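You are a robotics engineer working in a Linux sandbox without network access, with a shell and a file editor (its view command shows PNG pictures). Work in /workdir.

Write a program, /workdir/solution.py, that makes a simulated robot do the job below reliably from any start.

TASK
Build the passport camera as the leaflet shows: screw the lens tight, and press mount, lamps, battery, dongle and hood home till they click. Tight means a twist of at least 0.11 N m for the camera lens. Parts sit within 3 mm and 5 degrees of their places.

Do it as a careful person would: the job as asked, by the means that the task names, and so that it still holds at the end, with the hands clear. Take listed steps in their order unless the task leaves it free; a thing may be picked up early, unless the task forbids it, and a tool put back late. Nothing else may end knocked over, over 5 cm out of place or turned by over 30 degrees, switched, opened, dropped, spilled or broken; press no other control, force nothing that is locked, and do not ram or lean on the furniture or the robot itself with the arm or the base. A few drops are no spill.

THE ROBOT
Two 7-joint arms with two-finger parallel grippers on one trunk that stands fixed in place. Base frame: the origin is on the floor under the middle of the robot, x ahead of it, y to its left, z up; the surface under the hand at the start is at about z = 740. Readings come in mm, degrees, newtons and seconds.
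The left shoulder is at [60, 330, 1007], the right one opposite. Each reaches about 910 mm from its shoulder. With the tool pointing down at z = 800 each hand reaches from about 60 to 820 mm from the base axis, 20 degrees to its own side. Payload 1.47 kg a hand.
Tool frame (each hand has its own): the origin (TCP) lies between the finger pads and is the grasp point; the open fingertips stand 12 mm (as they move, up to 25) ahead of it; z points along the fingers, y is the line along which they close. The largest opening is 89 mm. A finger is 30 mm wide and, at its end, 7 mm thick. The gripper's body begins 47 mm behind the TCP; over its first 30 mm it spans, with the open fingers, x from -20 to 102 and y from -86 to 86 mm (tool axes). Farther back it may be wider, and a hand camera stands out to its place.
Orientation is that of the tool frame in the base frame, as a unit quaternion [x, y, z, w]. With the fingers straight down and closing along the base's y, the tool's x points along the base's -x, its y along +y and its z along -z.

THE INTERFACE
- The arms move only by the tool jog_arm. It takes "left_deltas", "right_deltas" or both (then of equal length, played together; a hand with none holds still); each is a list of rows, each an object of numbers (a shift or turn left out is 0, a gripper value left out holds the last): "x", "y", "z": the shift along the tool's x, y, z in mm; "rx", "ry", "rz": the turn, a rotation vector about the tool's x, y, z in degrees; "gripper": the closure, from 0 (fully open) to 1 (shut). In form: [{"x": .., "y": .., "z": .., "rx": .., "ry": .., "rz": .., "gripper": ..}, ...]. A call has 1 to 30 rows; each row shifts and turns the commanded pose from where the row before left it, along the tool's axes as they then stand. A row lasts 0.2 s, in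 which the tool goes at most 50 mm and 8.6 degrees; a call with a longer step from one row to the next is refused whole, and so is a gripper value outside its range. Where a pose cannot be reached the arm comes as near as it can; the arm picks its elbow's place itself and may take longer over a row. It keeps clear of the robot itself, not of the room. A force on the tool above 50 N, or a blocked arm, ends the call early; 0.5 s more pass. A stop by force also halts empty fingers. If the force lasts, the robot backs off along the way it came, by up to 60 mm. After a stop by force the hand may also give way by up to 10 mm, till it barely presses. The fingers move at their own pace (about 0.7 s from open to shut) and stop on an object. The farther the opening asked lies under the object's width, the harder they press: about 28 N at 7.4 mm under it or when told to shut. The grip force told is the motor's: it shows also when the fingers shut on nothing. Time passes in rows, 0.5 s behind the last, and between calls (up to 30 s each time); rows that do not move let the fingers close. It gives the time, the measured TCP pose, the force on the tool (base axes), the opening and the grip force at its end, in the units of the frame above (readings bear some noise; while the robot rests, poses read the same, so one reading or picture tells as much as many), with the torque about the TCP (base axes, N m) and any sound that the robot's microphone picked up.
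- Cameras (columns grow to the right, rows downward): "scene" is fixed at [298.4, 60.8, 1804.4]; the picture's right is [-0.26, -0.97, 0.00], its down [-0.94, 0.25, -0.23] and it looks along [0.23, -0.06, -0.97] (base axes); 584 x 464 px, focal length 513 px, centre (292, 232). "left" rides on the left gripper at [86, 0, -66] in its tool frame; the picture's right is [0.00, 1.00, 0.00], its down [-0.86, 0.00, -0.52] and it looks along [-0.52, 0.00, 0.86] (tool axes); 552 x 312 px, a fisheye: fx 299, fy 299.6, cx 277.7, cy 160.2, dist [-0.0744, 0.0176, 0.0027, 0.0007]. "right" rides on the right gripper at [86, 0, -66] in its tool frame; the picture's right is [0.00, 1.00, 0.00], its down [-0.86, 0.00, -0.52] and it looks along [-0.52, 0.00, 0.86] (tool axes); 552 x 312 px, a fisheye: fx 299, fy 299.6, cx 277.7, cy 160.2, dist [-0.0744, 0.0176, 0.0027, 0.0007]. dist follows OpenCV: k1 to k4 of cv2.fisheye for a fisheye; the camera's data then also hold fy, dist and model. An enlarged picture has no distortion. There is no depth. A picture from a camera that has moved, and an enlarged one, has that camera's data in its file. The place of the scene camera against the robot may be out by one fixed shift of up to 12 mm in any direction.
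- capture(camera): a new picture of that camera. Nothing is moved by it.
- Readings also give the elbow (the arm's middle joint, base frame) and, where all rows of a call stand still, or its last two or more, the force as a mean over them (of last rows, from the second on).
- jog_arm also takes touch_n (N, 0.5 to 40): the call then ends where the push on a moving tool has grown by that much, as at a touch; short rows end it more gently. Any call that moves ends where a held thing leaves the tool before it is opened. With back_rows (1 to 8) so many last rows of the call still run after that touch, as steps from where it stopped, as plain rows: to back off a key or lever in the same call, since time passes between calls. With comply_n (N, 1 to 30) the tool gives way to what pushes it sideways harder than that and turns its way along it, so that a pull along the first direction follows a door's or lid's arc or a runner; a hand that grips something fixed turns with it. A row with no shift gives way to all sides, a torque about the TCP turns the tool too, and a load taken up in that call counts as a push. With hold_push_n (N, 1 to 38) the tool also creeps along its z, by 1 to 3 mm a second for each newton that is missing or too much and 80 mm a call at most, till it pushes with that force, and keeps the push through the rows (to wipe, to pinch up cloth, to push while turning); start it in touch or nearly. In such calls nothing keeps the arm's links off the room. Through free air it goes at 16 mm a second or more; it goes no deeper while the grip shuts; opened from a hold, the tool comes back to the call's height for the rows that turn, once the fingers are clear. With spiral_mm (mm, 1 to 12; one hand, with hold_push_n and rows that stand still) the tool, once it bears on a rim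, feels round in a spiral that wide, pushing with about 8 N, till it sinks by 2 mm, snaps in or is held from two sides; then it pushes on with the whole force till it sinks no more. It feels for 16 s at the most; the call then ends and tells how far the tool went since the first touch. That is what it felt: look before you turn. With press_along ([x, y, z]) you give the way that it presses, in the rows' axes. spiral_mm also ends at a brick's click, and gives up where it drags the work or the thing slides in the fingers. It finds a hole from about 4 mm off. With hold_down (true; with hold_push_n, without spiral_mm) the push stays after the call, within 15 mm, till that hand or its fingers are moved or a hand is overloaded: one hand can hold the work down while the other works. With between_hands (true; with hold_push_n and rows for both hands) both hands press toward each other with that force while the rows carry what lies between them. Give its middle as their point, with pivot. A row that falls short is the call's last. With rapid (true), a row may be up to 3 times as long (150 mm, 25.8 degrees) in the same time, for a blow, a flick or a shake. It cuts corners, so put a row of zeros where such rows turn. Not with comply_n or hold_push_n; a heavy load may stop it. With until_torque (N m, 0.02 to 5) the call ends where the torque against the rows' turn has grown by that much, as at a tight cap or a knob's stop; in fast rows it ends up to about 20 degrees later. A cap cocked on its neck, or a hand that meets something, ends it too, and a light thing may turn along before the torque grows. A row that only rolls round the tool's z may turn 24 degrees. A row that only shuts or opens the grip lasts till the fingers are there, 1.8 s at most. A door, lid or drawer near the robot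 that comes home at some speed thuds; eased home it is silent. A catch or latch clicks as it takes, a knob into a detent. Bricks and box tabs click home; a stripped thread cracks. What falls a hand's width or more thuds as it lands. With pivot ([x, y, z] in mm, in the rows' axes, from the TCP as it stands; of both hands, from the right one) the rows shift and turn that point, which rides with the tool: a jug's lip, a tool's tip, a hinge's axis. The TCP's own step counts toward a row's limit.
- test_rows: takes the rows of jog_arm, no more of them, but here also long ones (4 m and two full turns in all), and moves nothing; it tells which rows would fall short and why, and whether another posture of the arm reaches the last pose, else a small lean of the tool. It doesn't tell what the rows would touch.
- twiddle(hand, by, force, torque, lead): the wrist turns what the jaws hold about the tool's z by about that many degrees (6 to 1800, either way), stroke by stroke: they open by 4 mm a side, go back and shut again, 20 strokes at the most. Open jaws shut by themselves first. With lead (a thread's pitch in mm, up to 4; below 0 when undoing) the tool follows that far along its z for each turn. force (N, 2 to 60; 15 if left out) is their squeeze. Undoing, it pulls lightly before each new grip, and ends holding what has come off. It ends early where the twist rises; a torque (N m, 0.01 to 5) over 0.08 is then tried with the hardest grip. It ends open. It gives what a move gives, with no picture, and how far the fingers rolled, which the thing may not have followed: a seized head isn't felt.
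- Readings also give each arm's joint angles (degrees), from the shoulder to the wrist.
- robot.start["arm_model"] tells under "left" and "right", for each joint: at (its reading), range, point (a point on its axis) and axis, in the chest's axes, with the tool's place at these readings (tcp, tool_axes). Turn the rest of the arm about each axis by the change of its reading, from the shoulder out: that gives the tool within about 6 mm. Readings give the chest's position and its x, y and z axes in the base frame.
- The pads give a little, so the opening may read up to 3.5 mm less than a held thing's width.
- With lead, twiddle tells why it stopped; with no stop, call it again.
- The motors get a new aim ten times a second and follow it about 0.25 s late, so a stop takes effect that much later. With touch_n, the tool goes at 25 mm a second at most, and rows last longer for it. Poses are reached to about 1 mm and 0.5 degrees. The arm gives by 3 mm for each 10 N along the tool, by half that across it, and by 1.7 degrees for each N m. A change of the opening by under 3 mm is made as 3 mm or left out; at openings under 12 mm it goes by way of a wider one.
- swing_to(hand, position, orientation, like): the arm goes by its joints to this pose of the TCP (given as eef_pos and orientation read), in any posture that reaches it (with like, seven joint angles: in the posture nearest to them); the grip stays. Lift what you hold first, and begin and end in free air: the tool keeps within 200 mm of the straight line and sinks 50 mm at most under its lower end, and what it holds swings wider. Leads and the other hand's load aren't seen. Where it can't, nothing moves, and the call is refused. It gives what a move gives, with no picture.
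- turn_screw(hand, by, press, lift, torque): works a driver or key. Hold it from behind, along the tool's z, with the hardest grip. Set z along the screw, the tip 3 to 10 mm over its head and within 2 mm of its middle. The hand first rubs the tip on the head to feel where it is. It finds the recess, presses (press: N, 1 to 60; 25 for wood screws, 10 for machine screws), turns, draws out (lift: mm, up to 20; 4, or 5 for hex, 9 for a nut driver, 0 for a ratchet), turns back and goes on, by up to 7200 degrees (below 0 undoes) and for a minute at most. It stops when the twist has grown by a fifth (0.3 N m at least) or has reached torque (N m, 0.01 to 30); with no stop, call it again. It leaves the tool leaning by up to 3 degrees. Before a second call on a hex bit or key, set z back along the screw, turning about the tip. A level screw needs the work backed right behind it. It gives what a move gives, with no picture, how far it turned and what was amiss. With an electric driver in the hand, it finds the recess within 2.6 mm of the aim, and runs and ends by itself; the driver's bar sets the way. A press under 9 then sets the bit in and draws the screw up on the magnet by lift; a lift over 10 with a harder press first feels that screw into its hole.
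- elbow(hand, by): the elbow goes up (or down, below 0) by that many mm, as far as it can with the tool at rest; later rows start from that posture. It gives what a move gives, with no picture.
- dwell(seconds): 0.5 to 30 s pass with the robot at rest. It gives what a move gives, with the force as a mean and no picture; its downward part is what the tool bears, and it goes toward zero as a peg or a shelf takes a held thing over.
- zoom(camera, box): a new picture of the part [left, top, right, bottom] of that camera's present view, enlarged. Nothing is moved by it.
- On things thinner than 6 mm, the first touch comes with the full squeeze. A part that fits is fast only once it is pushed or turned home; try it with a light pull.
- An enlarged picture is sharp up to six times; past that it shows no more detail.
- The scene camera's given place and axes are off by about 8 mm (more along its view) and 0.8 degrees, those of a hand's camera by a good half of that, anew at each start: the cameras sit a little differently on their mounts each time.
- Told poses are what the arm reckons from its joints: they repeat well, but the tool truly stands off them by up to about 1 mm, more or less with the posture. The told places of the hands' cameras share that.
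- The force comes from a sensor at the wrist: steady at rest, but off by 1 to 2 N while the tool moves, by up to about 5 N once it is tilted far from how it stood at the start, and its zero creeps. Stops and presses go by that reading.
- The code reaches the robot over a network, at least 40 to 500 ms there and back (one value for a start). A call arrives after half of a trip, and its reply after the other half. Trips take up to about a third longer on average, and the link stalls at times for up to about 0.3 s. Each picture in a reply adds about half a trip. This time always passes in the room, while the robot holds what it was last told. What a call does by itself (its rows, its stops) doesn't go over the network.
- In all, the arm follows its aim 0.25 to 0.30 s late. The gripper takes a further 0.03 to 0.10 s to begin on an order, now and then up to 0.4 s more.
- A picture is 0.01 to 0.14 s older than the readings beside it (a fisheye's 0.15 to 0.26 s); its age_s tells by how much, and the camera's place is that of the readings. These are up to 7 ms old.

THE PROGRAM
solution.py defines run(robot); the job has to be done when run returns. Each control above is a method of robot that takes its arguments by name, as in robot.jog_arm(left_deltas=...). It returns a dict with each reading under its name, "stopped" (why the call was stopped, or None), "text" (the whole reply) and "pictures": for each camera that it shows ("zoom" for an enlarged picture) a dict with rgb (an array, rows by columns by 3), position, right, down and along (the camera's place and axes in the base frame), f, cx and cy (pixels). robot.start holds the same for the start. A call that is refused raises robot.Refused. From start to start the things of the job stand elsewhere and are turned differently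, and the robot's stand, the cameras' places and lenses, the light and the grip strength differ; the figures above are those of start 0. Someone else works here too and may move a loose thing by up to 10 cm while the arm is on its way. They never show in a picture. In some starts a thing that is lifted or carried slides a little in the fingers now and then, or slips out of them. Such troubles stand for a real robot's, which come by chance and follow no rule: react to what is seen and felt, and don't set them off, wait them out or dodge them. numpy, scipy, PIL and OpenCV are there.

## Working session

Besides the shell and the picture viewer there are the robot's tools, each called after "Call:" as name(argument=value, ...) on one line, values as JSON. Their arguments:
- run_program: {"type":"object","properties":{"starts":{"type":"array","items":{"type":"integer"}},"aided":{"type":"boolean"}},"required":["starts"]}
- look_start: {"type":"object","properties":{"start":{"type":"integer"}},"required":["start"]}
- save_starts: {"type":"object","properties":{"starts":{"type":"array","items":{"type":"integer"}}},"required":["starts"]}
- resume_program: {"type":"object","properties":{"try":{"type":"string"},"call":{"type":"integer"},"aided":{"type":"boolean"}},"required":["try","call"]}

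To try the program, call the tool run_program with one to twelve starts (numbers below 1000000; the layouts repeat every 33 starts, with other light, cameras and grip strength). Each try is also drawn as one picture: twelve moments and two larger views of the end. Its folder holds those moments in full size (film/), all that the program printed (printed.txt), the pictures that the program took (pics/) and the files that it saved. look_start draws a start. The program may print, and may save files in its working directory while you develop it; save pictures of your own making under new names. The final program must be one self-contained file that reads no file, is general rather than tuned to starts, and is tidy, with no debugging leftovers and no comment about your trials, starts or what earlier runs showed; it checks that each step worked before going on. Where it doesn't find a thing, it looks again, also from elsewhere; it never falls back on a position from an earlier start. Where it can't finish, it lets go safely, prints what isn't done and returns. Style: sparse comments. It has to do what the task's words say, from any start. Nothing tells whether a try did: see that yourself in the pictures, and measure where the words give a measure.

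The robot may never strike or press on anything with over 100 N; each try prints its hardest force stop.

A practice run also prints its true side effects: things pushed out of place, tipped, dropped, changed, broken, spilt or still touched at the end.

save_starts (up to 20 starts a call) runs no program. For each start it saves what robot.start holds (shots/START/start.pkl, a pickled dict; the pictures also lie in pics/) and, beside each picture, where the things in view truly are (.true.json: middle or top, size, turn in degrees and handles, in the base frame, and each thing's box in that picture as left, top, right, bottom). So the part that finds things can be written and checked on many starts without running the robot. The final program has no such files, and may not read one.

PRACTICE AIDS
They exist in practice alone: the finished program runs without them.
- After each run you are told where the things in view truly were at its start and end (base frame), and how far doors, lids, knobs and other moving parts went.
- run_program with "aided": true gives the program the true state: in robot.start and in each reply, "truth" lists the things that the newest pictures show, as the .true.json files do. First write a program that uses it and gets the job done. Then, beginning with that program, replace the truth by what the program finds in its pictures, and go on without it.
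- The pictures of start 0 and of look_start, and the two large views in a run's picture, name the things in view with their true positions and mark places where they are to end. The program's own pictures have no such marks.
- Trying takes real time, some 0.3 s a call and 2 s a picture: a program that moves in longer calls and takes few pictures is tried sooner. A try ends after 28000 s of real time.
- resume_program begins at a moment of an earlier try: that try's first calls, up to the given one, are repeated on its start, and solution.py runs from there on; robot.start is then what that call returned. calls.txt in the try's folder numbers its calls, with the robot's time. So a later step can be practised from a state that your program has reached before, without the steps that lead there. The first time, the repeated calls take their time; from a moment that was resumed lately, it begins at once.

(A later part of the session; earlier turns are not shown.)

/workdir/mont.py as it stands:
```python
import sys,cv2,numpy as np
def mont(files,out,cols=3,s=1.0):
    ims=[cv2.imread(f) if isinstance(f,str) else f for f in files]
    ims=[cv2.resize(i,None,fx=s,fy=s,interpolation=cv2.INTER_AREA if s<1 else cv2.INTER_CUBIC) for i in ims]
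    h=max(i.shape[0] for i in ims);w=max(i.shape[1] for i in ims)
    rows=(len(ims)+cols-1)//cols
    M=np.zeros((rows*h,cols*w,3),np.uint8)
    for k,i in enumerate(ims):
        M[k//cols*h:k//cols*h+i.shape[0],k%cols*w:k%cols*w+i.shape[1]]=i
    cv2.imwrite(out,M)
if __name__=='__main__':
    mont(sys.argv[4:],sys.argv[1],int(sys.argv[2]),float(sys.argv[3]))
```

```bash
cd /workdir && cat src/p5* src/p6*
```

```text
# ---------------------------------------------------------------- planning

PITCHES = (0, 7, -7, 14, -14, 22, -22, 30, -30, 38, -38, 45, -45, 52, -52)
LOOK_RISE = 50.0
Plan = namedtuple("Plan", "cost arm grip width opening goal")


@lru_cache(None)
def hand_points(opening):
    """Points on the hand, each with the room that it needs."""
    t, h = tip(opening), opening / 2
    points = [(x, h + y, t - z, 0) for x in (-15, -7.5, 0, 7.5, 15) for y in (0, 7) for z in (0, 8)]
    points += [(x, h + y, t - z, 0.5) for x, y in ((15, 7), (-15, 7), (8, 14), (-8, 14)) for z in (10, 20, 32)]
    points += [(x, y, z, 5) for x in (-20, 20) for y, z in
               ((h + 20, t - 45), (h / 2 + 42, -38), (h * 0.7 + 56, -48), (h * 0.7 + 56, -68))]
    points += [(x, y, z, 8) for x, z in ((26, -47), (-26, -47), (38, -100), (-38, -100), (38, -150), (-38, -150))
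               for y in (0, 26, 52)]
    points += [(x, y, z, 9) for x, z in ((-58, -88), (-58, -130), (75, -66), (88, -66), (102, -68), (112, -85), (112, -105))
               for y in (0, 16)]
    points += [(x, y, z, 10) for r, depth in ((55, -195), (100, -250)) for x, y, z in ring(r, depth, n=12) if y > -1]
    return np.unique(np.vstack([points, np.multiply(points, [1, -1, 1, 1])]), axis=0)


def room(pose, points, boxes):
    """The room left between these points of the tool and the table, and each of the boxes near them."""
    placed = pose(points[:, :3])
    return np.append((gaps(placed, boxes) - points[:, 3:]).min(0), (placed[:, 2] - points[:, 3]).min() - TABLE)


def near(boxes, point, distance=170):
    """The boxes that a hand at this point could meet."""
    return boxes[gaps(np.array([[*point[:2], 0]]), boxes)[0] < np.where(boxes[:, 7] < TABLE + 16, 0.5, 1) * distance]


def spare_reach(arm, pose):
    wrist = pose.p - 246.8 * pose.R[:, 2] - arm.shoulder
    along = wrist @ pose.R[:, 2]
    return 649 - np.hypot(along, np.sqrt(max(wrist @ wrist - along ** 2, 0)) - 76)


def twist(arm, pose):
    """How far the last joint stands from its middle, roughly."""
    return wrap(yaw_pitch(pose.R)[0] - bearing(pose.p - arm.shoulder))


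def strain(arm, pose, opening, boxes, rise):
    """How awkward a pose is; infinite where the hand cannot take it or rise from it."""
    pitch, turn = abs(yaw_pitch(pose.R)[1]), abs(twist(arm, pose))
    spare = min(spare_reach(arm, pose), spare_reach(arm, pose.moved(rise * UP)))
    if spare < 5 or turn > 140 - 0.7 * pitch:
        return np.inf
    left = room(pose, hand_points(round(opening)), boxes)
    if left.min() < 0.3:
        return np.inf
    crowding = min(np.exp(-left / 3).sum(), 1.5 * np.exp(-left.min() / 3))
    return (turn / 110) ** 2 + 4 * np.exp((5 - spare) / 12) + 2 * crowding + pitch / 30


def tool_over(point, yaw, pitch, width, corner=35):
    """The pose with the fingertips' lowest edge at the height of this point, the pads about it."""
    R = pointing(yaw, pitch)
    anchor = R @ [-15 * np.clip(pitch / corner, -1, 1), 0, tip(width)]
    lowest = R @ [-15 * np.sign(pitch), 0, tip(width)]
    return Pose(point - [anchor[0], anchor[1], lowest[2]], R)


def grips(thing):
    """The ways to take a thing: pose of the tool, width, and a cost."""
    part, R = PARTS[thing.kind], thing.pose.R
    upright = abs(R[2, 2]) > 0.9
    if is_round(thing.kind):
        sides = [(yaw, part.widths[0]) for yaw in (range(0, 180, 15) if upright else [bearing(R[:, 2])])]
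    else:
        sides = [(bearing(R[:, i]) + 90, part.widths[i]) for i in (0, 1) if abs(R[2, i]) < 0.5]
    lows = part.lows if R[2, 2] > 0.9 else [max(1.5, thing.middle[2] - thing.bottom - 10)]
    for (yaw, width), flip, pitch, (rank, low) in product(sides, (0, 180), PITCHES, enumerate(lows)):
        if abs(pitch) <= (part.lean + 20 if thing.kind == "board" else 60):
            point = np.append(thing.middle[:2], thing.bottom + low)
            yield tool_over(point, yaw + flip, pitch, width), width, rank + width / 25


def openings(width):
    return min(width + 14, OPEN), min(width + 7, OPEN)


def reachable_grips(arms, thing, world):
    boxes = near(world.obstacles(thing), thing.middle)
    for arm, (grip, width, cost) in product(arms, list(grips(thing))):
        for rank, opening in enumerate(openings(width)):
            extra = strain(arm, grip, opening, boxes, LOOK_RISE)
            if extra < np.inf and room(grip, hand_points(round(width)), boxes).min() > 0:
                yield Plan(cost + rank + extra + arm.reluctance(grip), arm, grip, width, opening, None)
                break


def carried(plan, thing):
    """The turns that the held thing can take with the fingers' faces upright: tool pitch and thing's axes at yaw 0."""
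    pitch = yaw_pitch(plan.grip.R)[1]
    for change in (0, 90, -90):
        if abs(pitch + change) < 59:
            yield pitch + change, pointing(0, pitch + change) @ plan.grip.R.T @ thing.pose.R


def cheapest(options):
    return min(options, key=lambda plan: plan.cost, default=None)


def plan_seating(arms, thing, seat, world):
    """The best way to take the thing straight to its seat, or None."""
    part = PARTS[thing.kind]
    boxes = near(world.obstacles(thing), seat.p)
    known, best = {}, None
    for plan in sorted(reachable_grips(arms, thing, world), key=lambda plan: plan.cost):
        if best and plan.cost > best.cost:
            break
        hold = plan.grip.inv() @ thing.pose
        for pitch, R in carried(plan, thing):
            if R[2, 2] < 0.98 or abs(pitch) > (part.lean if plan.grip.R[2, 0] * pitch >= 0 else 59) + 0.1:
                continue
            fitting = bearing(seat.R[:, 0]) - bearing(R[:, 0])
            for yaw in range(0, 360, 15) if is_round(thing.kind) else (fitting, fitting + 180):
                goal = Pose(seat.p, rot(z=yaw) @ R)
                tool = (goal @ hold.inv()).moved(part.drop * UP)
                key = (plan.arm.hand, round(yaw), round(pitch), round(tool.p[2]), plan.width)
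                if key not in known:
                    known[key] = strain(plan.arm, tool, openings(plan.width)[1], boxes, part.rim + 14)
                cost = plan.cost + known[key] + abs(twist(plan.arm, tool) - twist(plan.arm, plan.grip)) / 200
                if cost < (best.cost if best else np.inf):
                    best = plan._replace(cost=cost, goal=goal)
    return best


def free_spots(world, thing, towards, count=5):
    """Bare places on the table, well apart, near this point."""
    spots = np.mgrid[380:680:20, -400:401:20, TABLE:TABLE + 1].reshape(3, -1).T
    gap = gaps(spots, world.obstacles(thing)).min(1)
    cost = norm(spots - towards) / 100 + np.maximum(110 - gap, 0) / 12 + 100 * (gap < 45)
    chosen = []
    for spot in spots[np.argsort(cost)]:
        if all(norm(spot - other) > 90 for other in chosen):
            chosen.append(spot)
            if len(chosen) == count:
                break
    return chosen


def settings_down(plan, thing, spot, boxes):
    """The ways to set the gripped thing down on a spot, resting on a face, each with a cost."""
    hold = plan.grip.inv() @ thing.pose
    for pitch, R in carried(plan, thing):
        for yaw in range(0, 360, 30):
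            goal = standing(thing.kind, rot(z=yaw) @ R, spot, TABLE)
            tool = (goal @ hold.inv()).moved((PARTS[thing.kind].drop * (thing.kind == "board") + 0.5) * UP)
            cost = strain(plan.arm, tool, plan.width + 14, boxes, 30)
            if cost < np.inf and not (thing.kind == "dongle" and abs(R[2, 2]) > 0.5):
                yield plan._replace(cost=plan.cost + cost + abs(twist(plan.arm, tool) - twist(plan.arm, plan.grip)) / 200, goal=goal)


def plan_relay(arms, takers, thing, seat, world):
    """The best way to set the thing down where it can be taken anew for its seat, or None."""
    starts = sorted(reachable_grips(takers, thing, world), key=lambda plan: plan.cost)
    kinds = {}
    for plan in starts:
        kinds.setdefault((plan.arm.hand, round(yaw_pitch(plan.grip.R)[1])), plan)
    others, best = copy(world), None
    for spot in free_spots(world, thing, np.array([520, (thing.middle[1] + 2 * seat.p[1]) / 3, TABLE])):
        boxes, outcomes = near(world.obstacles(thing), spot), {}
        for plan in kinds.values():
            for option in settings_down(plan, thing, spot, boxes):
                axes = option.goal.R[:, 2] if is_round(thing.kind) else option.goal.R[:, ::2].ravel()
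                outcomes.setdefault(tuple(np.rint(axes * 1.4).astype(int)), []).append(option)
        for option in map(cheapest, outcomes.values()):
            moved = Thing(thing.kind, option.goal)
            others.loose = [t for t in world.loose if t is not thing]
            onward = plan_seating(arms, moved, seat, others)
            righted = moved.pose.R[2, 2] > thing.pose.R[2, 2] + 0.5
            cost = option.cost + (onward.cost if onward else 30 if righted else np.inf)
            if cost < (best.cost if best else np.inf):
                best = option._replace(cost=cost)
    return best


def plan_touch(arms, point, width, world, without=None):
    """The best arm and pose to bring the fingertips to this point."""
    boxes = near(world.obstacles(without), point)
    options = [Plan(strain(arm, pose.moved(2 * UP), width, boxes, 25) + arm.reluctance(pose), arm, pose, width, width, None)
               for yaw, pitch in product(range(0, 360, 15), PITCHES[:11])
               for pose in [tool_over(point, yaw, pitch, width, 2)] for arm in arms]
    return cheapest(plan for plan in options if plan.cost < np.inf)


def sweep(arm, a, b, step=36.0, turn=7.0):
    """Poses from a to b, eased at both ends, turning the way that the last joint allows."""
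    (yaw, pitch), (end_yaw, end_pitch) = yaw_pitch(a.R), yaw_pitch(b.R)
    swing = twist(arm, b) - twist(arm, a) + wrap(bearing(b.p - arm.shoulder) - bearing(a.p - arm.shoulder))
    rest, end_rest = rotvec(pointing(yaw, pitch).T @ a.R), rotvec(pointing(end_yaw, end_pitch).T @ b.R)
    length = max(norm(b.p - a.p) / step, (np.hypot(swing, end_pitch - pitch) + norm(end_rest - rest)) / turn)
    if length < 0.002:
        return []
    weights = np.r_[0.35, 0.7, np.ones(int(np.ceil(max(length - 2.1, 0)))), 0.7, 0.35] if length > 0.7 else np.ones(1)
    return [Pose(a.p + s * (b.p - a.p), pointing(yaw + s * swing, pitch + s * (end_pitch - pitch))
                 @ rot(*rest + s * (end_rest - rest))) for s in np.cumsum(weights) / weights.sum()]


def route(arm, start, goal, points, boxes):
    """Corners of a way from start to goal: up, across clear of everything, and down."""
    def raised(pose, z):
        while z > pose.p[2] and spare_reach(arm, pose.moved((z - pose.p[2]) * UP)) < 3:
            z -= 5
        return pose.moved(max(z - pose.p[2], 0) * UP)

    def drawn_in(pose, z, pull):
        return Pose(np.array([min(pose.p[0], max(pose.p[0] - pull, 400)), pose.p[1], z]), pose.R)

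    boxes = boxes[(boxes[:, 7] > TABLE + 16)]
    least = min(2, spare_reach(arm, start) - 1.5)
    ways = sorted(product(range(0, 260, 12), (0, 50, 110, 200)), key=lambda o: o[0] + 0.45 * o[1])
    for floor, (rise, pull) in product((41, 15), ways):
        below = np.vstack([boxes, [600, 0, 1, 0, 900, 900, 0, TABLE + floor]])
        z = max(start.p[2], goal.p[2]) + rise
        corners = [raised(start, z), drawn_in(start, z, pull), drawn_in(goal, z, pull), raised(goal, z)]
        if all(spare_reach(arm, pose) > least and room(pose, points, below).min() > 8
               for a, b in zip(corners, corners[1:]) for pose in [a, *sweep(arm, a, b, 14, 7)]):
            return [*corners, goal]
    raise Setback("no clear way there")


# ---------------------------------------------------------------- one arm

POSTURE = [15.0, -50.0, 0.0, 130.0, 0.0, 60.0, 15.0]


class Arm:
    def __init__(self, robot, hand):
        self.robot, self.hand = robot, hand
        self.shoulder = np.array([60.0, 330.0 * SIDE[hand], 1007.0])
        self.mount = self.offset = self.wide = self.held = None
        self.gain = 1.0
        self.failed = []
        self.clicked = self.popped = False
        self.call("dwell", seconds=0.5)
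        self.aim, self.readings = self.pose, 1

    def call(self, name, **arguments):
        try:
            reply = getattr(self.robot, name)(**arguments)
        except self.robot.Refused as refusal:
            raise Setback(f"{name} was refused: {refusal}") from None
        if f"{self.hand}_eef_pos" in reply:
            self.pose = Pose(np.array(reply[f"{self.hand}_eef_pos"], float),
                             Rotation.from_quat(reply[f"{self.hand}_orientation"]).as_matrix())
            self.width = reply[f"{self.hand}_width"]
            self.joints = np.array(reply[f"{self.hand}_joint angles"])
            self.force = np.array(reply[f"{self.hand}_ft_force"])
        for sound in re.findall("snap|click|pop", "".join(re.findall("heard:.*", reply["text"]))):
            self.clicked, self.popped = sound != "pop" and (self.clicked or not self.popped), sound == "pop"
        if self.held and "held thing left the tool" in (reply["stopped"] or ""):
            self.held, self.aim, self.readings = None, self.pose, 0
            raise Setback("the part slipped out of the fingers")
        return reply

    def reluctance(self, pose):
        """A cost for turning the hand far, and for poses like those that failed."""
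        again = sum(norm(pose.p - other.p) < 25 and (pose.R * other.R).sum() > 2.85 for other in self.failed)
        return abs(twist(self, pose) - twist(self, self.aim)) / 250 + norm(pose.p - self.aim.p) / 500 + 3 * again

    def jog(self, rows, **options):
        return self.call("jog_arm", **{f"{self.hand}_deltas": rows}, **options)

    def follow(self, poses, opening=None, **options):
        """Runs through the poses; returns why it stopped early, if it did."""
        rows = []
        for a, b in zip([self.aim, *poses], poses):
            step = a.inv() @ b
            rows.append(dict(zip(("x", "y", "z", "rx", "ry", "rz"), map(float, [*step.p, *rotvec(step.R)]))))
        rows.append({})
        if opening is not None:
            rows[0]["gripper"] = float(1 - opening / OPEN)
        for first in range(0, len(rows), 30):
            stopped = self.jog(rows[first:first + 30], **options)["stopped"]
            if stopped:
                self.aim, self.readings = self.pose, 0
                return stopped
        # The commanded pose is not told: it is reckoned from the rows and from the mean of the readings.
        self.readings += 1
        goal, share = [self.aim, *poses][-1], 1 / min(self.readings, 8)
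        if norm(self.pose.p - goal.p) > 4:
            share, self.readings = 1, 0
        self.aim = goal.moved(share * (self.pose.p - goal.p)).turned(rot(*share * rotvec(self.pose.R @ goal.R.T)))
        return None

    def move(self, *corners, opening=None):
        for _ in range(3):
            poses = [pose for a, b in zip([self.aim, *corners], corners) for pose in sweep(self, a, b)]
            stopped = self.follow(poses, opening)
            goal, corners = corners[-1], corners[-1:]
            miss = norm(self.pose.p - goal.p) + 2 * norm(rotvec(self.pose.R @ goal.R.T))
            if stopped or miss > 25:
                break
            if miss < 3.5:
                return
        self.failed.append(goal)
        raise Setback(f"the {self.hand} hand did not get there")

    def rise(self, height):
        while height > 10 and spare_reach(self, self.aim.moved(height * UP)) < 2:
            height -= 5
        self.follow(sweep(self, self.aim, self.aim.moved(height * UP), 20))

    def feel(self, goal, step, force=4.0):
        """Goes toward the goal in short rows; true if something was touched."""
        self.zero = self.force
        count = int(np.ceil(norm(goal.p - self.aim.p) / step)) or 1
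        turn = rotvec(goal.R @ self.aim.R.T)
        poses = [self.aim.moved(s * (goal.p - self.aim.p)).turned(rot(*s * turn)) for s in np.arange(1, count + 1) / count]
        return self.follow(poses, touch_n=force) is not None

    def grip(self, opening):
        self.jog([{"gripper": float(1 - opening / OPEN)}])

    def release(self, opening):
        self.held = None
        self.grip(opening)

    def push(self, force, shifts=np.zeros((5, 3))):
        """Presses down through these shifts, leaning toward the shoulder against the arm's give."""
        R, outward = self.pose.R, (self.pose.p - self.shoulder) * FLAT
        way = R.T @ (-UP - 0.28 * R[2, 2] ** 2 * outward / norm(outward))
        rows = [dict(zip("xyz", map(float, shift))) for shift in shifts @ R]
        self.jog(rows, hold_push_n=force, press_along=way.tolist())
        self.aim, self.readings = self.pose, 0

    def push_straight(self, force, anchor=None):
        """Presses down and gives way to what bore sideways, but comes back from a drift off the anchor."""
        shifts = np.zeros((5, 3))
        shifts[0] = np.clip((self.force - self.zero) / 4 + (0 if anchor is None else anchor - self.pose.p), -2.5, 2.5) * FLAT
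        self.push(force, shifts)

    def push_home(self, *forces):
        """Presses ever harder till something clicks, then eases off."""
        anchor = self.pose.p
        for force in forces:
            if not self.clicked:
                self.push_straight(force, anchor)
        self.push(2)

    def rub(self, radius):
        """Circles out and back under a light push, so that the held part finds its hole."""
        turn = np.arange(28) * np.pi / 4
        reach = radius * np.interp(turn, [0, 5 * np.pi, 6 * np.pi, turn[-1]], [0.3, 1, 1, 0])
        path = reach[:, None] * np.c_[np.cos(turn), np.sin(turn), 0 * turn]
        self.push(4, np.diff(path, axis=0, prepend=0, append=np.zeros((2, 3))))

    def swing(self, pose):
        self.call("swing_to", hand=self.hand, position=pose.p.tolist(),
                  orientation=Rotation.from_matrix(pose.R).as_quat().tolist(), like=POSTURE)
        self.aim, self.readings = pose, 8

    def look(self, point=None, radius=None):
        """A picture from the hand's camera, enlarged about a point if one is given."""
        if point is None:
            reply = self.call("capture", camera=self.hand)
        else:
            camera = self.pose @ self.mount @ (self.offset or at(0, 0, 0))
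            half = min(self.wide.shot["f"] * radius / norm(point - camera.p), 155)
            middle = np.clip(self.wide.project(point, camera), 0.6 * half, self.wide.size - 0.6 * half)
            box = np.clip([middle - half, middle + half], 0, self.wide.size)
            reply = self.call("zoom", camera=self.hand, box=[int(v) for v in box.ravel()])
        view = View(next(iter(reply["pictures"].values())), self.offset, self.gain)
        if self.mount is None:
            self.mount, self.wide = self.pose.inv() @ view.told, view
        view.tool = view.told @ self.mount.inv()
        view.front = [(look, view.tool(points)) for look, points in finger_shape(self.width)]
        return view

    def calibrate(self):
        self.call("dwell", seconds=1)
        self.mount = None
        self.look()
        views = [self.look(self.pose([0, 50 * s, 0]), 25) for s in (1, -1)]
        widths = [self.width] * 2
        self.grip(22)
        self.call("dwell", seconds=0.5)
        views.append(self.look(self.pose([0, 0, 8]), 30))
        self.offset, share = calibrate(views, widths + [self.width])
        self.grip(OPEN)
        return share > 0.4
```

```bash
cd /workdir && cat src/p7*; cat dev.py; cat rp.py
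```

```text
# ---------------------------------------------------------------- the job

class Job:
    def __init__(self, robot):
        self.arms = [Arm(robot, hand) for hand in HANDS]
        self.world = World()
        self.surveys = 0

    # ---- getting about

    def travel(self, arm, goal, opening=None):
        for other in self.arms:
            if other is not arm and other.aim.p[1] * SIDE[other.hand] < 200 + max(goal.p[1] * SIDE[other.hand], 60):
                self.park(other)
        self.cross(arm, goal, opening)

    def cross(self, arm, goal, opening=None):
        points = hand_points(round(max(arm.width, opening or 0)))
        if arm.held:
            outline_points = arm.held.pose(POINTS[arm.held.kind][::3])
            points = np.vstack([points, np.c_[outline_points, np.zeros(len(outline_points))]])
        corners = route(arm, arm.aim, goal, points, self.world.obstacles())
        if opening is not None and norm(corners[0].p - arm.aim.p) > 3 and arm.aim.p[2] < TABLE + 100:
            arm.move(corners.pop(0))
        arm.move(*corners, opening=opening)

    def park(self, arm):
        side = SIDE[arm.hand]
        if arm.aim.p[1] * side < 520 or arm.aim.p[0] > 400:
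            self.cross(arm, Pose(np.array([330, 530 * side, 960.0]), pointing(30 * side)))

    def prepare(self):
        for arm in sorted(self.arms, key=lambda arm: -arm.pose.p[1] * SIDE[arm.hand]):
            arm.swing(Pose(np.array([390, 230 * SIDE[arm.hand], 1080.0]), pointing(0, 31)))
        for arm in self.arms:
            for shift in ([0, 0, 0], [100, 0, 0], [0, 100 * SIDE[arm.hand], 0]):
                arm.move(arm.aim.moved(shift), opening=OPEN)
                if arm.calibrate():
                    break

    def survey(self):
        """Looks over the whole table, from other places each time."""
        shift = np.array([(0, 0), (25, -70), (-25, 60), (10, -120)][self.surveys % 4])
        self.surveys += 1
        stations = np.array([(380, 230), (530, 290), (670, 230)]) + shift
        views = []
        for arm in self.arms:
            own = []
            for x, y in stations:
                pose = Pose(np.array([x, y * SIDE[arm.hand], 1080.0]), pointing(0, 31 if x < 600 else 36))
                if own or self.surveys == 1:
                    arm.move(pose)
                else:
                    self.travel(arm, pose, OPEN)
                    if np.abs(arm.joints[2::2]).max() > 50:
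                        arm.swing(pose)
                own.append(arm.look())
            if self.surveys == 1:
                arm.gain = white_balance(own)
                for view in own:
                    view.rgb *= np.float32(arm.gain)
            views += own
        self.world.update(views)

    # ---- taking a part

    def choose(self, thing, place, takers):
        """A plan to seat the thing, or to set it down at a better spot first; and whether it seats."""
        seat = self.world.housing @ at(*place)
        direct = plan_seating(takers, thing, seat, self.world)
        if direct is None or direct.cost > 13:
            relay = plan_relay(self.arms, takers, thing, seat, self.world)
            if relay and (direct is None or relay.cost + 1 < direct.cost):
                return relay, False
        return direct, True

    def examine(self, arm, thing):
        """Finds from close by how the thing lies."""
        kind, part = thing.kind, PARTS[thing.kind]
        view = arm.look(thing.middle, 0.5 * np.ptp(POINTS[kind], axis=0).max() + 30)
        level = self.world.level(thing.middle)
        levels = [level + RAILS, level] if kind == "board" else [level]
        behind = self.world.pieces(self.world.assembly()) if level > TABLE else []
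        options = []
        for rest in part.rests:
            for level in levels:
                pose, score = match(view, kind, resting(kind, rest, thing.middle, level, 8), 22)
                turning = 0 if is_round(kind) and abs(pose.R[2, 2]) > 0.9 else 4
                pose, share = fit_pose(view, kind, pose, [2, 2, 0.3, 0, 0, turning], 2.5, behind=behind, before=view.front)
                options.append((share + min(score, 0.5), pose))
            if max(o[0] for o in options) > 1.05:
                break
        merit, pose = max(options, key=lambda o: o[0])
        if merit < 0.6:
            raise Setback(f"the {kind} is not where it was")
        if kind in ("board", "mount"):
            pose = by_pin_holes(view, kind, pose)
            pose, _ = fit_pose(view, kind, pose, [1, 1, 0.5, 0, 0, 1], 1, behind=behind, before=view.front)
        thing.pose = pose
        self.world.explain(thing)

    def take(self, thing, place):
        """Grips the thing; returns the plan and whether that leads to the seat."""
        plan = self.choose(thing, place, self.arms)[0] or plan_touch(self.arms, thing.middle + 15 * UP, 40, self.world, thing)
        for _ in range(5):
            if plan is None:
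                raise Setback(f"no way to take the {thing.kind}")
            arm = plan.arm
            self.travel(arm, plan.grip.moved(LOOK_RISE * UP), plan.opening)
            self.examine(arm, thing)
            plan, seats = self.choose(thing, place, [arm])
            if plan is None:
                plan = self.choose(thing, place, self.arms)[0]
                continue
            above = plan.grip.moved(LOOK_RISE * UP)
            if norm(above.p - arm.aim.p) < 14 and norm(rotvec(above.R @ arm.aim.R.T)) < 20:
                break
        else:
            raise Setback(f"the {thing.kind} looks different from each side")
        self.cross(arm, above, plan.opening)
        if arm.feel(plan.grip, 4, 5):
            if arm.pose.p[2] > plan.grip.p[2] + 3:
                arm.failed.append(plan.grip)
                raise Setback(f"the fingers met something over the {thing.kind}")
            arm.follow([arm.aim.moved(1.5 * UP)])
        arm.grip(0)
        if abs(arm.width - plan.width) > 3:
            arm.failed.append(plan.grip)
            arm.grip(plan.opening)
            raise Setback(f"the fingers missed the {thing.kind}")
        arm.held = Thing(thing.kind, centred(arm.pose.inv() @ thing.pose, thing.kind))
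        self.world.loose.remove(thing)
        return plan, seats

    def set_down(self, arm, goal):
        """Lowers the held thing onto the table and lets go."""
        kind, hold = arm.held.kind, arm.held.pose
        tool = goal @ hold.inv()
        self.travel(arm, tool.moved(30 * UP))
        arm.feel(tool.moved(8 * UP), 4, 5) or arm.feel(tool.moved(-3 * UP), 1.5)
        thing = Thing(kind, goal)
        self.world.loose.append(thing)
        arm.release(min(arm.width + 14, OPEN))
        arm.rise(35)

    def put_aside(self, arm):
        thing = Thing(arm.held.kind, arm.aim @ arm.held.pose)
        plan = Plan(0, arm, arm.aim, arm.width, arm.width, None)
        options = [option._replace(cost=option.cost + rank / 2 + 20 * (1 - option.goal.R[2] @ thing.pose.R[2]) * (thing.kind != "dongle"))
                   for rank, spot in enumerate(free_spots(self.world, None, thing.middle - [120, 0, 0]))
                   for option in settings_down(plan, thing, spot, near(self.world.obstacles(), spot))]
        if not options:
            raise Setback("no room to set the part down")
        self.set_down(arm, cheapest(options).goal)

    # ---- seating a part

    def sight(self, arm, place):
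        """With the part over its seat: finds it in the fingers and gives the pose that it is to take."""
        world, kind = self.world, arm.held.kind
        part, seat = PARTS[kind], world.housing @ at(*place)
        view = arm.look(seat.p + (part.rim + 8) * UP, 62)
        assembly = world.assembly()
        held, share = refit(view, kind, view.tool @ arm.held.pose, [2, 0.4, 1, 0.3, 2, 0.3], axes=view.tool.R,
                            behind=world.pieces(assembly) + view.front)
        hold = view.tool.inv() @ held
        if share < 0.2:
            raise Setback(f"the {kind} has shifted in the fingers")
        arm.held.pose = hold
        cover = view.front + Thing(kind, held).pieces()
        housing, share = refit(view, "housing", world.housing, [3, 3, 0.7, 0, 0, 1], before=world.pieces(assembly[1:]) + cover)
        if share < 0.35:
            raise Setback("the housing is not where it was")
        world.housing = housing.moved((TABLE - housing.p[2]) * UP)
        seat = housing @ at(*place)
        for rank, thing in enumerate(assembly[1:], 1):
            if thing.kind == part.base:
                start = housing @ at(*world.seated[rank - 1][1])
                base, share = fit_pose(view, part.base, start, [1, 1, 0.2, 0, 0, 0.5], 1.5, behind=world.pieces(assembly[:rank]),
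                                       before=world.pieces(assembly[rank + 1:]) + cover)
                if share > 0.4:
                    seat = seat.moved((base.p - start.p) * [1, 1, 0])
        if is_round(kind):
            return Pose(seat.p, rot(*np.degrees(np.cross(held.R[:, 2], UP))) @ held.R)
        return Pose(seat.p, seat.R if seat.R[:, 0] @ held.R[:, 0] > 0 else seat.R @ rot(z=180))

    def insert(self, arm, goal, place):
        """Brings the held part into its seat."""
        kind = arm.held.kind
        part = PARTS[kind]

        def depth():
            return np.inf if arm.clicked else goal.p[2] + part.rim - (arm.pose @ arm.held.pose).p[2]

        for radius in (2, 2.5, 3.5, 4):
            self.travel(arm, (goal @ arm.held.pose.inv()).moved(max(part.rim + 11, 52 - place[2]) * UP))
            goal = self.sight(arm, place)
            home = goal @ arm.held.pose.inv()
            arm.move(home.moved((part.rim + 4) * UP))
            arm.clicked = arm.popped = False
            arm.feel(home.moved(-3 * UP), 1.5)
            arm.push(5)
            if depth() < part.rim - part.catch - 1.2:
                arm.push_straight(4)
                arm.rub(radius)
            arm.push_straight(8)
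            inside = depth() > (part.rim - part.catch) / 2
            arm.push_home(*(14, 20) if inside and part.press is not None else ())
            if inside:
                return
            arm.rise(10)
        raise Setback(f"the {kind} does not go into its seat")

    def draw_near(self, arm):
        """With the board on its pins: draws the housing closer if no hand could stand upright over the lens."""
        lens = Pose(self.world.housing([*CENTRE, 90]), pointing(0))
        best = max(self.arms, key=lambda arm: spare_reach(arm, lens))
        lack, way = 18 - spare_reach(best, lens), (best.shoulder - lens.p) * FLAT
        if lack > 0:
            shift = min(lack + 8, 40) * way / norm(way)
            start = arm.pose.p
            arm.feel(arm.aim.moved(shift), 2, 25)
            self.world.housing = self.world.housing.moved((arm.pose.p - start) * FLAT)
            arm.push_straight(2)

    def screw(self, arm, centre):
        """Screws the lens tight with a light, well centred grip, which does not pry the mount loose."""
        centre = np.append(centre[:2], TABLE + 70)
        outward = bearing(centre - arm.shoulder)
        for turn in (-45, 45):
            arm.move(Pose(centre, pointing(outward + turn)), opening=54)
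            arm.grip(0)
            across_pads = arm.pose.R[:, 1] * FLAT
            centre = centre + across_pads * (across_pads @ (arm.pose.p - centre))
            arm.grip(54)
        stops = 0
        for _ in range(8):
            arm.move(Pose(centre, pointing(outward + 45)), opening=54)
            reply = arm.call("twiddle", hand=arm.hand, by=600, force=3, torque=0.18, lead=1.0)
            arm.aim, arm.readings = arm.pose, 0
            arm.grip(60)
            rolled = float(re.search(r"rolled: (\S+)", reply["text"])[1])
            stops = stops * (rolled < 15) + ("torque" in (reply["stopped"] or ""))
            if stops == 2:
                return True
        return False

    def press(self, arm, kind, seat):
        """Presses a part home with the fingertips; returns how far above home it then stands."""
        part = PARTS[kind]
        width = part.press or 0
        plan = plan_touch([arm], seat + POINTS[kind][:, 2].max() * UP, width, self.world)
        if plan is None:
            raise Setback(f"no way to press the {kind}")
        self.travel(arm, plan.grip.moved((part.rim + 12) * UP), width)
        arm.feel(plan.grip.moved(-3 * UP), 1.5)
        arm.push_home(*(8,) if part.press is None else (10, 18, 24, 28, 32, 35, 38, 38))
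        height = arm.pose.p[2] - plan.grip.p[2]
        arm.rise(25)
        return height

    def check(self, arm, kind, place):
        """Whether the part shows in its seat."""
        world = self.world
        view = arm.look(world.housing(place) + 15 * UP, 62)
        others = [thing for thing in world.assembly() if norm(thing.pose.p - world.housing(place)) > 0.1]
        cover = world.pieces(world.assembly()[1:]) + view.front
        housing, share = refit(view, "housing", world.housing, [3, 3, 0.7, 0, 0, 1], before=cover)
        seat = housing @ at(*place)
        pose, share = fit_pose(view, kind, seat, [2, 2, 0.3, 0, 0, 0], 3, behind=world.pieces(others), before=view.front)

    def install(self, kind, place):
        world, part = self.world, PARTS[kind]
        for _ in range(4):
            things = [t for t in world.loose if t.kind == kind]
            if not things:
                raise Setback(f"no {kind} is in sight")
            thing = max(things, key=lambda t: t.middle[0] + 1000 * min(t.score, 0.3))
            plan, seats = self.take(thing, place)
            if seats:
                break
            self.set_down(plan.arm, plan.goal)
        else:
            raise Setback(f"the {kind} cannot be brought to its seat")
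        arm = plan.arm
        self.insert(arm, plan.goal, place)
        if kind == "board":
            self.draw_near(arm)
        seat = world.housing(place)
        seat[:2] = (arm.pose @ arm.held.pose).p[:2]
        arm.release(max(openings(plan.width)[kind != "lens"], arm.width))
        world.seated.append((kind, place))
        if kind == "lens":
            arm.clicked = self.screw(arm, seat)
        arm.rise(seat[2] + POINTS[kind][:, 2].max() + 16 - (arm.pose.p[2] - tip(arm.width)))
        if not arm.clicked and kind != "board":
            height = self.press(arm, kind, seat)
            if not arm.clicked and height > 1.5:
                world.seated.remove((kind, place))
                raise Setback(f"the {kind} does not go home")
        self.check(arm, kind, place)

    def recover(self):
        for arm in self.arms:
            if arm.pose.p[2] < TABLE + 150:
                arm.rise(25)
            if arm.held:
                self.put_aside(arm)
        self.survey()

    def build(self):
        self.prepare()
        self.survey()
        for step in STEPS:
            for kind, place in sorted(step, key=lambda s: -self.world.housing(s[1])[0]):
                if (kind, place) in self.world.seated:
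                    continue
                for attempt in range(3):
                    try:
                        if attempt:
                            self.recover()
                        self.install(kind, place)
                        break
                    except Setback as setback:
                        print(f"{kind}: {setback}")
                else:
                    return


def run(robot):
    job = Job(robot)
    job.build()
    for arm in job.arms:
        job.park(arm)


# ================================================================ DEV ONLY
import pickle, time, traceback, base64, zlib, builtins
np.set_printoptions(precision=1, suppress=True, linewidth=200)
_LOG = open('log.txt', 'w')
_D = dict(n=0, t=0, truth=[], recs=[], states={}, depth=0, views=[], job=None)
RESUME = None
_KIND = {'camera housing': 'housing', 'sensor board': 'board', 'lens filter': 'filter', 'lens mount': 'mount', 'camera lens': 'lens', 'lens hood': 'hood', 'iris emitter': 'emitter', 'flash pod': 'pod', 'camera battery': 'battery', 'signing dongle': 'dongle'}
def log(*a): builtins.print(' ' * _D['depth'], *a, file=_LOG, flush=True)
def print(*a):
    log('PRINT', *a); builtins.print(f"[{_D['n']}]", *a)
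def enc(o):
    if isinstance(o, Pose): return ('#Pose', o.p, o.R)
    if isinstance(o, Thing): return ('#Thing', enc(o.__dict__))
    if isinstance(o, World): return ('#World', enc(o.__dict__))
    if isinstance(o, View): return ('#View', enc({k: v for k, v in o.__dict__.items() if k not in ('rgb', 'classes')}))
    if isinstance(o, Arm): return ('#Arm', enc({k: v for k, v in o.__dict__.items() if k != 'robot'}))
    if isinstance(o, Job): return ('#Job', enc({k: v for k, v in o.__dict__.items() if k != 'robot'}))
    if isinstance(o, dict): return {k: enc(v) for k, v in o.items()}
    if isinstance(o, (list, tuple)) and not hasattr(o, '_fields'): return type(o)(enc(v) for v in o)
    if hasattr(o, '_fields'): return None
    return o.copy() if isinstance(o, np.ndarray) and o.size < 1000 else o
def dec(o):
    if isinstance(o, tuple) and o and isinstance(o[0], str) and o[0][:1] == '#':
        if o[0] == '#Pose': return Pose(o[1], o[2])
        x = object.__new__(globals()[o[0][1:]]); x.__dict__.update(dec(o[1]))
        if o[0] == '#View':
            x.classes = {}; x.rgb = cv2.GaussianBlur(x.shot['rgb'].astype(np.float32), (0, 0), 0.7) * np.float32(getattr(x, 'gain', 1))
        return x
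    if isinstance(o, dict): return {k: dec(v) for k, v in o.items()}
    if isinstance(o, (list, tuple)): return type(o)(dec(v) for v in o)
    return o
def fmt(o):
    if isinstance(o, Pose):
        y, p = yaw_pitch(o.R)
        return f"<{o.p[0]:.1f},{o.p[1]:.1f},{o.p[2]:.1f} " + (f"y{wrap(y):.0f} p{p:.0f}>" if o.R[2, 2] < -0.3 else f"yaw{bearing(o.R[:,0]):.1f} z{o.R[2,2]:.3f}>")
    if isinstance(o, Thing): return f"{o.kind}{fmt(o.pose)}"
    if isinstance(o, Arm): return o.hand[0].upper()
    if isinstance(o, Plan): return f"Plan({o.cost:.1f} {o.arm.hand[0]} {fmt(o.grip)} w{o.width} o{o.opening:.0f} -> {fmt(o.goal)})"
    if isinstance(o, (View, Job, World)): return ''
    if isinstance(o, (float, np.floating)): return f"{o:.2f}"
    if isinstance(o, (list, tuple)): return '(' + ' '.join(fmt(v) for v in o[:6]) + ')'
    return str(o).replace('\n', ' ')[:70]
def true_near(kind, p):
    c = [t for t in _D['truth'] if _KIND.get(t['name']) == kind]
    if not c: return ''
    t = min(c, key=lambda t: norm(np.array(t['centre']) - p))
    return f"TRUE {t['centre']} yaw{t['yaw']} tilt{t['tilt']} z{t['foot_top_z']}"
_call = Arm.call
def call(self, name, **k):
    _D['n'] += 1
    rows = k.get(self.hand + '_deltas')
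    d = f"{len(rows)}r" + ''.join(f" g{(1 - r['gripper']) * OPEN:.0f}" for r in rows if 'gripper' in r) if rows else ''
    d += ''.join(f" {a}={fmt(b)}" for a, b in k.items() if 'deltas' not in a and a not in ('hand', 'like', 'press_along', 'orientation', 'camera'))
    orig = getattr(self.robot, name); got = []
    class R:
        Refused = self.robot.Refused
    def f(**kk):
        got.append(orig(**kk)); return got[0]
    rb = self.robot; r = R(); setattr(r, name, f); self.robot = r
    try:
        return _call(self, name, **k)
    finally:
        self.robot = rb
        if got:
            r = got[0]; _D['t'] = r.get('time_s', _D['t']); _D['last'] = r
            if r.get('truth'):
                for t in r['truth']:
                    old = [o for o in _D['truth'] if o['name'] == t['name']]
                    if len(old) < sum(o['name'] == t['name'] for o in r['truth']) or (t['name'] in ('flash pod', 'iris emitter') and _D.get('names') != [o['name'] for o in r['truth']]): continue
                    o = min(old, key=lambda o: norm(np.subtract(o['centre'], t['centre'])))
                    dd = norm(np.subtract(o['centre'], t['centre']))
                    if (self.held is None or t['name'] == 'camera housing' or dd > 9) and (dd > 5 or t['name'] == 'camera housing' and dd > 1.8 or abs(t['tilt'] - o['tilt']) > 8) and not (self.held and norm(t['centre'] - (self.pose @ self.held.pose)(POINTS[self.held.kind].mean(0))) < 14):
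                        log(f"!! MOVED {t['name']} {o['centre']} yaw{o['yaw']} -> {t['centre']} yaw{t['yaw']} tilt{t['tilt']}")
                _D['truth'] = r['truth']; _D['names'] = [o['name'] for o in r['truth']]
            h = self.hand
            s = ''
            if h + '_eef_pos' in r:
                s = f"{fmt(self.pose)} w{self.width} F{r[h + '_ft_force']}"
                if name in ('swing_to', 'twiddle') or abs(self.joints[[2, 4]]).max() > 60 or abs(self.joints[6]) > 140: s += f" J{np.round(self.joints).astype(int)}"
            known = ('time_s', 'left_', 'right_', 'chest', 'truth', 'left joints', 'right joints')
            extra = ' | '.join(l.strip() for l in r.get('text', '').split('\n') if l.strip() and not l.strip().startswith(known)) if name not in ('zoom', 'capture') else ''
            extra = extra.replace("the force on the tool changed by as much as was asked; the commanded pose now lies on the row's line, as far along as the tool got", 'TOUCH')
            extra = re.sub(r'stops so far[^|]*\|?|; the commanded pose is now the measured one|stopped in row |\((left|right) hand\)', '', extra)
            log(f"#{_D['n']} {_D['t']:.0f}s {h[0].upper()} {name} {d} => {s} {extra[:330]}")
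        else: log(f"#{_D['n']} {name} {d} REFUSED")
Arm.call = call
_look = Arm.look
def look(self, *a, **k):
    v = _look(self, *a, **k); v.hand = self.hand; v.n = _D['n']; v.offset = self.offset; v.owner = self.hand; v.gain = self.gain; v.width = self.width; _D['views'].append(v); return v
Arm.look = look
def trace(owner, name, after=None, record=False, quiet=False):
    f = getattr(owner, name, None) if owner else globals().get(name)
    if f is None: return
    def g(*a, **k):
        if not quiet: log(f"{name}({' '.join(fmt(x) for x in a)})")
        rec = None
        if record:
            job = _D['job']; rec = dict(name=name, n=_D['n'], args=enc(a[1:]), job=enc(job) if job else None, truth=_D['truth']); nv = len(_D['views'])
        _D['depth'] += 1; t0 = time.process_time(); out = None
        try:
            out = f(*a, **k)
            if out is not None or after: log(f"{name + ' ' if quiet else ''}-> {fmt(out)} {after(out, *a) if after else ''}" + (f" cpu{time.process_time() - t0:.1f}" if time.process_time() - t0 > 1.5 else ''))
            return out
        except Setback as e:
            log(f"SETBACK in {name}: {e}"); raise
        finally:
            _D['depth'] -= 1
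            if rec:
                for v in _D['views'][nv:]: v.gain = next(x for x in _D['job'].arms if x.hand == v.hand).gain
                rec.update(views=enc(_D['views'][nv:]), out=enc(out), after=enc(_D['job']), truth_after=_D['truth']); _D['recs'].append(rec)
    setattr(owner, name, g) if owner else globals().__setitem__(name, g)
def _survey(out, job, *a):
    w = job.world
    return f"housing {fmt(w.housing)} loose " + ' '.join(f"{t.kind[:3]}({t.middle[0]:.0f},{t.middle[1]:.0f}):{t.score:.2f}" for t in w.loose) + f" clutter {len(w.clutter)}"
trace(Job, 'survey', _survey, True)
trace(Job, 'examine', lambda o, j, arm, t, *a: fmt(t) + true_near(t.kind, t.pose.p), True)
trace(Job, 'sight', lambda o, j, arm, *a: f"hold {fmt(arm.held.pose)} at {fmt(arm.pose @ arm.held.pose)} {true_near(arm.held.kind, arm.pose.p)} housing {fmt(j.world.housing)} {true_near('housing', 0)}", True)
for n in ('inspect', 'check', 'locate', 'verify'): trace(Job, n, None, True)
trace(Job, 'choose', quiet=True)
for n in ('draw_near', 'take', 'set_down', 'put_aside', 'insert', 'screw', 'press', 'recover', 'park', 'drag', 'prepare'): trace(Job, n)
trace(Arm, 'calibrate', lambda o, a: f"{fmt(a.offset.p)} {rotvec(a.offset.R)}")
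_fp = fit_pose
def fit_pose(view, kind, pose, *a, **k):
    out = _fp(view, kind, pose, *a, **k)
    if _D.get('live'): log(f"fit {kind} moved {out[0].p - pose.p} turn {rotvec(out[0].R @ pose.R.T)} share {out[1]:.2f}")
    return out
_install = Job.install
def install(self, kind, place, *a):
    _D['states'][_D['n']] = enc(self)
    log(f"==== INSTALL {kind} {np.round(place)} after call {_D['n']}")
    _install(self, kind, place, *a)
    log(f"==== DONE {kind}", true_near(kind, self.world.housing(place)), 'want', self.world.housing(place), true_near('housing', 0))
Job.install = install
_init = Job.__init__
def init(self, robot):
    _D['job'] = self; _D['live'] = True
    if RESUME:
        n, st = pickle.loads(zlib.decompress(base64.b64decode(RESUME)))
        self.__dict__.update(dec(st).__dict__); _D['n'] = n; self.robot = robot
        for a in self.arms: a.robot = robot
        self.prepare = lambda: None
        def once(): del self.survey
        self.survey = once
    else: _init(self, robot)
Job.__init__ = init
_enc = enc
def enc(o):
    if isinstance(o, Job): return ('#Job', _enc({k: v for k, v in o.__dict__.items() if k != 'robot' and not callable(v)}))
    return _enc(o)
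_run = run
def run(robot):
    try: _run(robot)
    except BaseException:
        log(traceback.format_exc()); builtins.print(traceback.format_exc()[-250:])
    finally:
        pickle.dump(dict(recs=_D['recs'], states=_D['states']), open('log.pkl', 'wb'))
        builtins.print('calls', _D['n'], 'time', _D['t'])
# offline replay helpers
import os,sys,glob,pickle
src=open('core.py').read()+open('dev.py').read().replace("open('log.txt', 'w')","sys.stdout")
exec(compile(src,'all','exec'),globals())
from mont import mont
def recs(run,name=None):
    d=sorted(glob.glob(f'runs/{run}*'))[0]
    return [r for r in pickle.load(open(d+'/log.pkl','rb'))['recs'] if name in(None,r['name'])]
def show(v,items=(),s=1):
    im=np.clip(v.shot['rgb'][...,::-1],0,255).astype(np.uint8);im=cv2.resize(im,None,fx=s,fy=s,interpolation=cv2.INTER_CUBIC).copy()
    for P in items:
        for u in (v.project(P)+.5)*s-.5: cv2.circle(im,(int(u[0]*8),int(u[1]*8)),8,(255,0,255),-1,cv2.LINE_AA,3)
    return im
def edges_of(v,kind,pose,**k): return pose(outline(v,SHAPES[kind],pose,**k)[0])
```

```bash
cd /workdir && awk '/==== INSTALL battery/{c++} c==1' runs/018_start7/log.txt | sed 's/  */ /g' | cut -c1-200 | head -70
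```

```text
 ==== INSTALL battery [88. 30. 26.] after call 281
 take( battery<743.2,-238.5,740.0 yaw30.0 z1.000> (88.00 30.00 26))
 choose -> (Plan(4.4 r <743.2,-238.5,775.7 y-60 p7> w34 o48 -> <713.5,-98.8,766.0 yaw88.4 z1.000>) True) 
 #282 580s R jog_arm 17r g48 => <743.1,-238.6,825.9 y-60 p7> w48.1 F[0.1, 0.0, 0.2] 
 examine( R battery<743.2,-238.5,740.0 yaw30.0 z1.000>)
 #283 580s R zoom box=(172 71 375 274) => 
 fit battery moved [-0.1 0.2 -0.1] turn [-0. -0. 2.5] share 0.82
 -> None battery<741.6,-239.1,739.9 yaw26.5 z1.000>TRUE [741.0, -239.0, 751.0] yaw-153.0 tilt0 z[740.0, 762.0]
 choose -> (Plan(3.7 r <741.6,-239.1,775.6 y-63 p7> w34 o48 -> <713.5,-98.8,766.0 yaw88.4 z1.000>) True) 
 #284 582s R jog_arm 3r g48 => <741.7,-239.0,826.3 y-64 p7> w48.1 F[0.0, -0.2, 0.2] 
 #285 586s R jog_arm 14r touch_n=5 => <741.7,-238.6,775.6 y-64 p7> w48.1 F[-0.1, -0.3, 0.2] 
 #286 588s R jog_arm 1r g0 => <741.8,-238.6,775.8 y-64 p7> w34.0 F[0.0, 0.0, 0.4] 
 -> (Plan(3.7 r <741.6,-239.1,775.6 y-63 p7> w34 o48 -> <713.5,-98.8,766.0 yaw88.4 z1.000>) True) 
 insert( R <713.5,-98.8,766.0 yaw88.4 z1.000> (88.00 30.00 26))
 #287 592s R jog_arm 16r => <712.3,-98.0,828.7 y-1 p7> w34.0 F[-0.4, 0.1, -0.6] 
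 sight( R (88.00 30.00 26))
 #288 592s R zoom box=(144 66 407 312) => 
 fit battery moved [-0.3 -0. -0.2] turn [ 0. -0.1 0.1] share 0.76
 fit housing moved [ 0.3 -0.2 -0.7] turn [0. 0. 0.] share 0.68
 fit housing moved [ 0. -0.1 -1.2] turn [ 0. -0. 0.1] share 0.88
 -> <713.6,-98.9,764.8 yaw88.5 z1.000> hold <-4.4,0.0,35.8 y-90 p-0> at <712.5,-98.1,792.6 yaw88.8 z1.000> TRUE [712.0, -99.0, 804.0] yaw-91.0 tilt0 z[793.0, 815.0] housing <686.0,-10.1,740.0 yaw-91.5
 #289 594s R jog_arm 2r => <713.3,-99.3,811.8 y-2 p7> w34.0 F[-0.4, -0.3, -0.9] 
 #290 596s R jog_arm 11r touch_n=4.00 => <712.8,-99.3,808.5 y-2 p7> w34.0 F[0.0, -0.2, 0.2] 6 : TOUCH
 #291 598s R jog_arm 5r hold_push_n=5 => <712.7,-99.4,808.1 y-2 p7> w34.0 F[-1.3, -0.5, 4.6] 
 #292 600s R jog_arm 5r hold_push_n=4 => <712.7,-99.4,808.0 y-2 p7> w34.0 F[-0.9, -0.3, 3.2] 
 #293 607s R jog_arm 30r hold_push_n=4 => <712.8,-99.0,807.6 y-2 p7> w34.0 F[-0.1, -0.2, 3.6] 
 #294 609s R jog_arm 5r hold_push_n=8 => <712.6,-99.1,807.5 y-2 p7> w34.0 F[-1.4, -1.0, 7.9] 
 #295 610s R jog_arm 5r hold_push_n=2 => <712.8,-99.1,807.5 y-2 p7> w34.0 F[-0.4, -0.5, 2.8] 
 #296 612s R jog_arm 2r => <712.7,-99.3,816.0 y-2 p7> w34.0 F[-0.5, -0.2, -0.8] 
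 #297 613s R jog_arm 3r => <713.7,-98.7,827.0 y-1 p7> w34.0 F[-0.2, -0.4, -0.7] 
 sight( R (88.00 30.00 26))
 #298 613s R zoom box=(142 68 407 312) => 
 fit battery moved [ 0. 0. -0.3] turn [-0. -0.4 0. ] share 0.96
 fit housing moved [ 0. -0.6 -0.7] turn [ 0. 0. -0.2] share 0.67
 fit housing moved [-0.3 -0.5 -1.3] turn [ 0. -0. -0.2] share 0.86
 -> <713.1,-99.5,764.7 yaw88.3 z1.000> hold <-4.4,0.0,36.1 y-90 p-0> at <713.6,-98.5,790.6 yaw88.8 z1.000> TRUE [714.0, -99.0, 802.0] yaw-91.0 tilt0 z[790.0, 813.0] housing <685.7,-10.6,740.0 yaw-91.7
 #299 616s R jog_arm 2r => <713.2,-99.4,811.9 y-2 p7> w34.0 F[-0.5, 0.0, -0.5] 
 #300 618s R jog_arm 11r touch_n=4.00 => <713.2,-99.1,808.5 y-2 p7> w34.0 F[-0.3, -0.3, 0.5] 6 : TOUCH
 #301 620s R jog_arm 5r hold_push_n=5 => <713.1,-99.1,808.1 y-2 p7> w34.0 F[-0.4, -0.5, 4.6] 
 #302 621s R jog_arm 5r hold_push_n=4 => <713.1,-99.2,808.1 y-2 p7> w34.0 F[-0.1, -0.3, 3.6] 
 #303 628s R jog_arm 30r hold_push_n=4 => <712.9,-99.3,807.7 y-2 p7> w34.0 F[1.5, 0.1, 2.6] 
 #304 630s R jog_arm 5r hold_push_n=8 => <712.8,-99.4,807.6 y-2 p7> w34.0 F[-0.2, -0.9, 6.9] 
 #305 632s R jog_arm 5r hold_push_n=2 => <712.9,-99.3,807.6 y-2 p7> w34.0 F[-0.7, -0.4, 2.7] 
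 #306 633s R jog_arm 2r => <712.8,-99.3,815.9 y-2 p7> w34.0 F[-0.1, -0.1, -1.1] 
 #307 635s R jog_arm 3r => <713.9,-99.2,827.7 y-2 p7> w34.0 F[-0.3, 0.0, -0.7] 
 sight( R (88.00 30.00 26))
 #308 635s R zoom box=(142 70 406 312) => 
 fit battery moved [ 0. 0. -0.1] turn [ 0. -0.1 0. ] share 0.95
 fit housing moved [ 0.2 0.3 -0.5] turn [ 0. 0. -0.1] share 0.64
 fit housing moved [-0.3 0.3 -1.5] turn [ 0. -0. -0.] share 0.84
 -> <712.7,-99.1,764.5 yaw88.3 z1.000> hold <-4.4,0.0,36.2 y-90 p-0> at <713.7,-99.4,791.3 yaw88.3 z1.000> TRUE [713.0, -100.0, 802.0] yaw-92.0 tilt1 z[791.0, 814.0] housing <685.4,-10.3,740.0 yaw-91.
 #309 637s R jog_arm 2r => <713.0,-99.2,812.0 y-2 p7> w34.0 F[-0.5, -0.1, -0.8] 
 #310 639s R jog_arm 11r touch_n=4.00 => <712.9,-99.0,808.3 y-2 p7> w34.0 F[-0.1, -0.2, -0.1] 6 : TOUCH
 #311 641s R jog_arm 5r hold_push_n=5 => <712.9,-99.1,807.9 y-2 p7> w34.0 F[1.6, -0.2, 3.8] 
 #312 643s R jog_arm 5r hold_push_n=4 => <713.0,-99.1,807.8 y-2 p7> w34.0 F[-0.2, -0.3, 3.2] 
 #313 650s R jog_arm 30r hold_push_n=4 => <713.3,-99.0,807.4 y-2 p6> w34.0 F[-0.5, -0.4, 3.0] 
 #314 652s R jog_arm 5r hold_push_n=8 => <713.1,-99.1,807.4 y-2 p7> w34.0 F[-0.7, -0.8, 7.9] 
 #315 654s R jog_arm 5r hold_push_n=2 => <713.2,-99.1,807.4 y-2 p7> w34.0 F[2.1, 0.3, 1.2] 
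 #316 655s R jog_arm 2r => <712.4,-99.3,815.6 y-2 p7> w34.0 F[-0.3, 0.1, -0.7] 
 #317 657s R jog_arm 3r => <713.7,-99.0,826.9 y-2 p6> w34.0 F[-0.4, -0.6, -0.6] 
 sight( R (88.00 30.00 26))
 #318 657s R zoom box=(141 69 407 312) => 
 fit battery moved [-0.1 -0. -0.1] turn [-0. 0. -0.] share 0.85
 fit housing moved [ 0.3 -0.4 -0.8] turn [ 0. 0. -0.1] share 0.69
 fit housing moved [ 0. -0.3 -1.3] turn [ 0. -0. -0.] share 0.81
 -> <712.7,-99.4,764.7 yaw88.2 z1.000> hold <-4.5,0.0,36.3 y-90 p-0> at <713.1,-99.1,790.3 yaw88.3 z1.000> TRUE [713.0, -99.0, 802.0] yaw-92.0 tilt1 z[790.0, 813.0] housing <685.4,-10.5,740.0 yaw-91.8
 #319 659s R jog_arm 2r => <712.9,-99.1,812.7 y-2 p6> w34.0 F[-0.3, -0.4, -1.0] 
 #320 661s R jog_arm 11r touch_n=4.00 => <713.2,-99.0,808.0 y-2 p6> w34.0 F[-0.5, -0.2, -0.3] 6 : TOUCH
 #321 663s R jog_arm 5r hold_push_n=5 => <713.0,-99.1,807.7 y-2 p7> w34.0 F[-1.0, -0.8, 4.8] 
 #322 665s R jog_arm 5r hold_push_n=4 => <713.0,-99.1,807.7 y-2 p7> w34.0 F[-0.1, -0.3, 3.5] 
```

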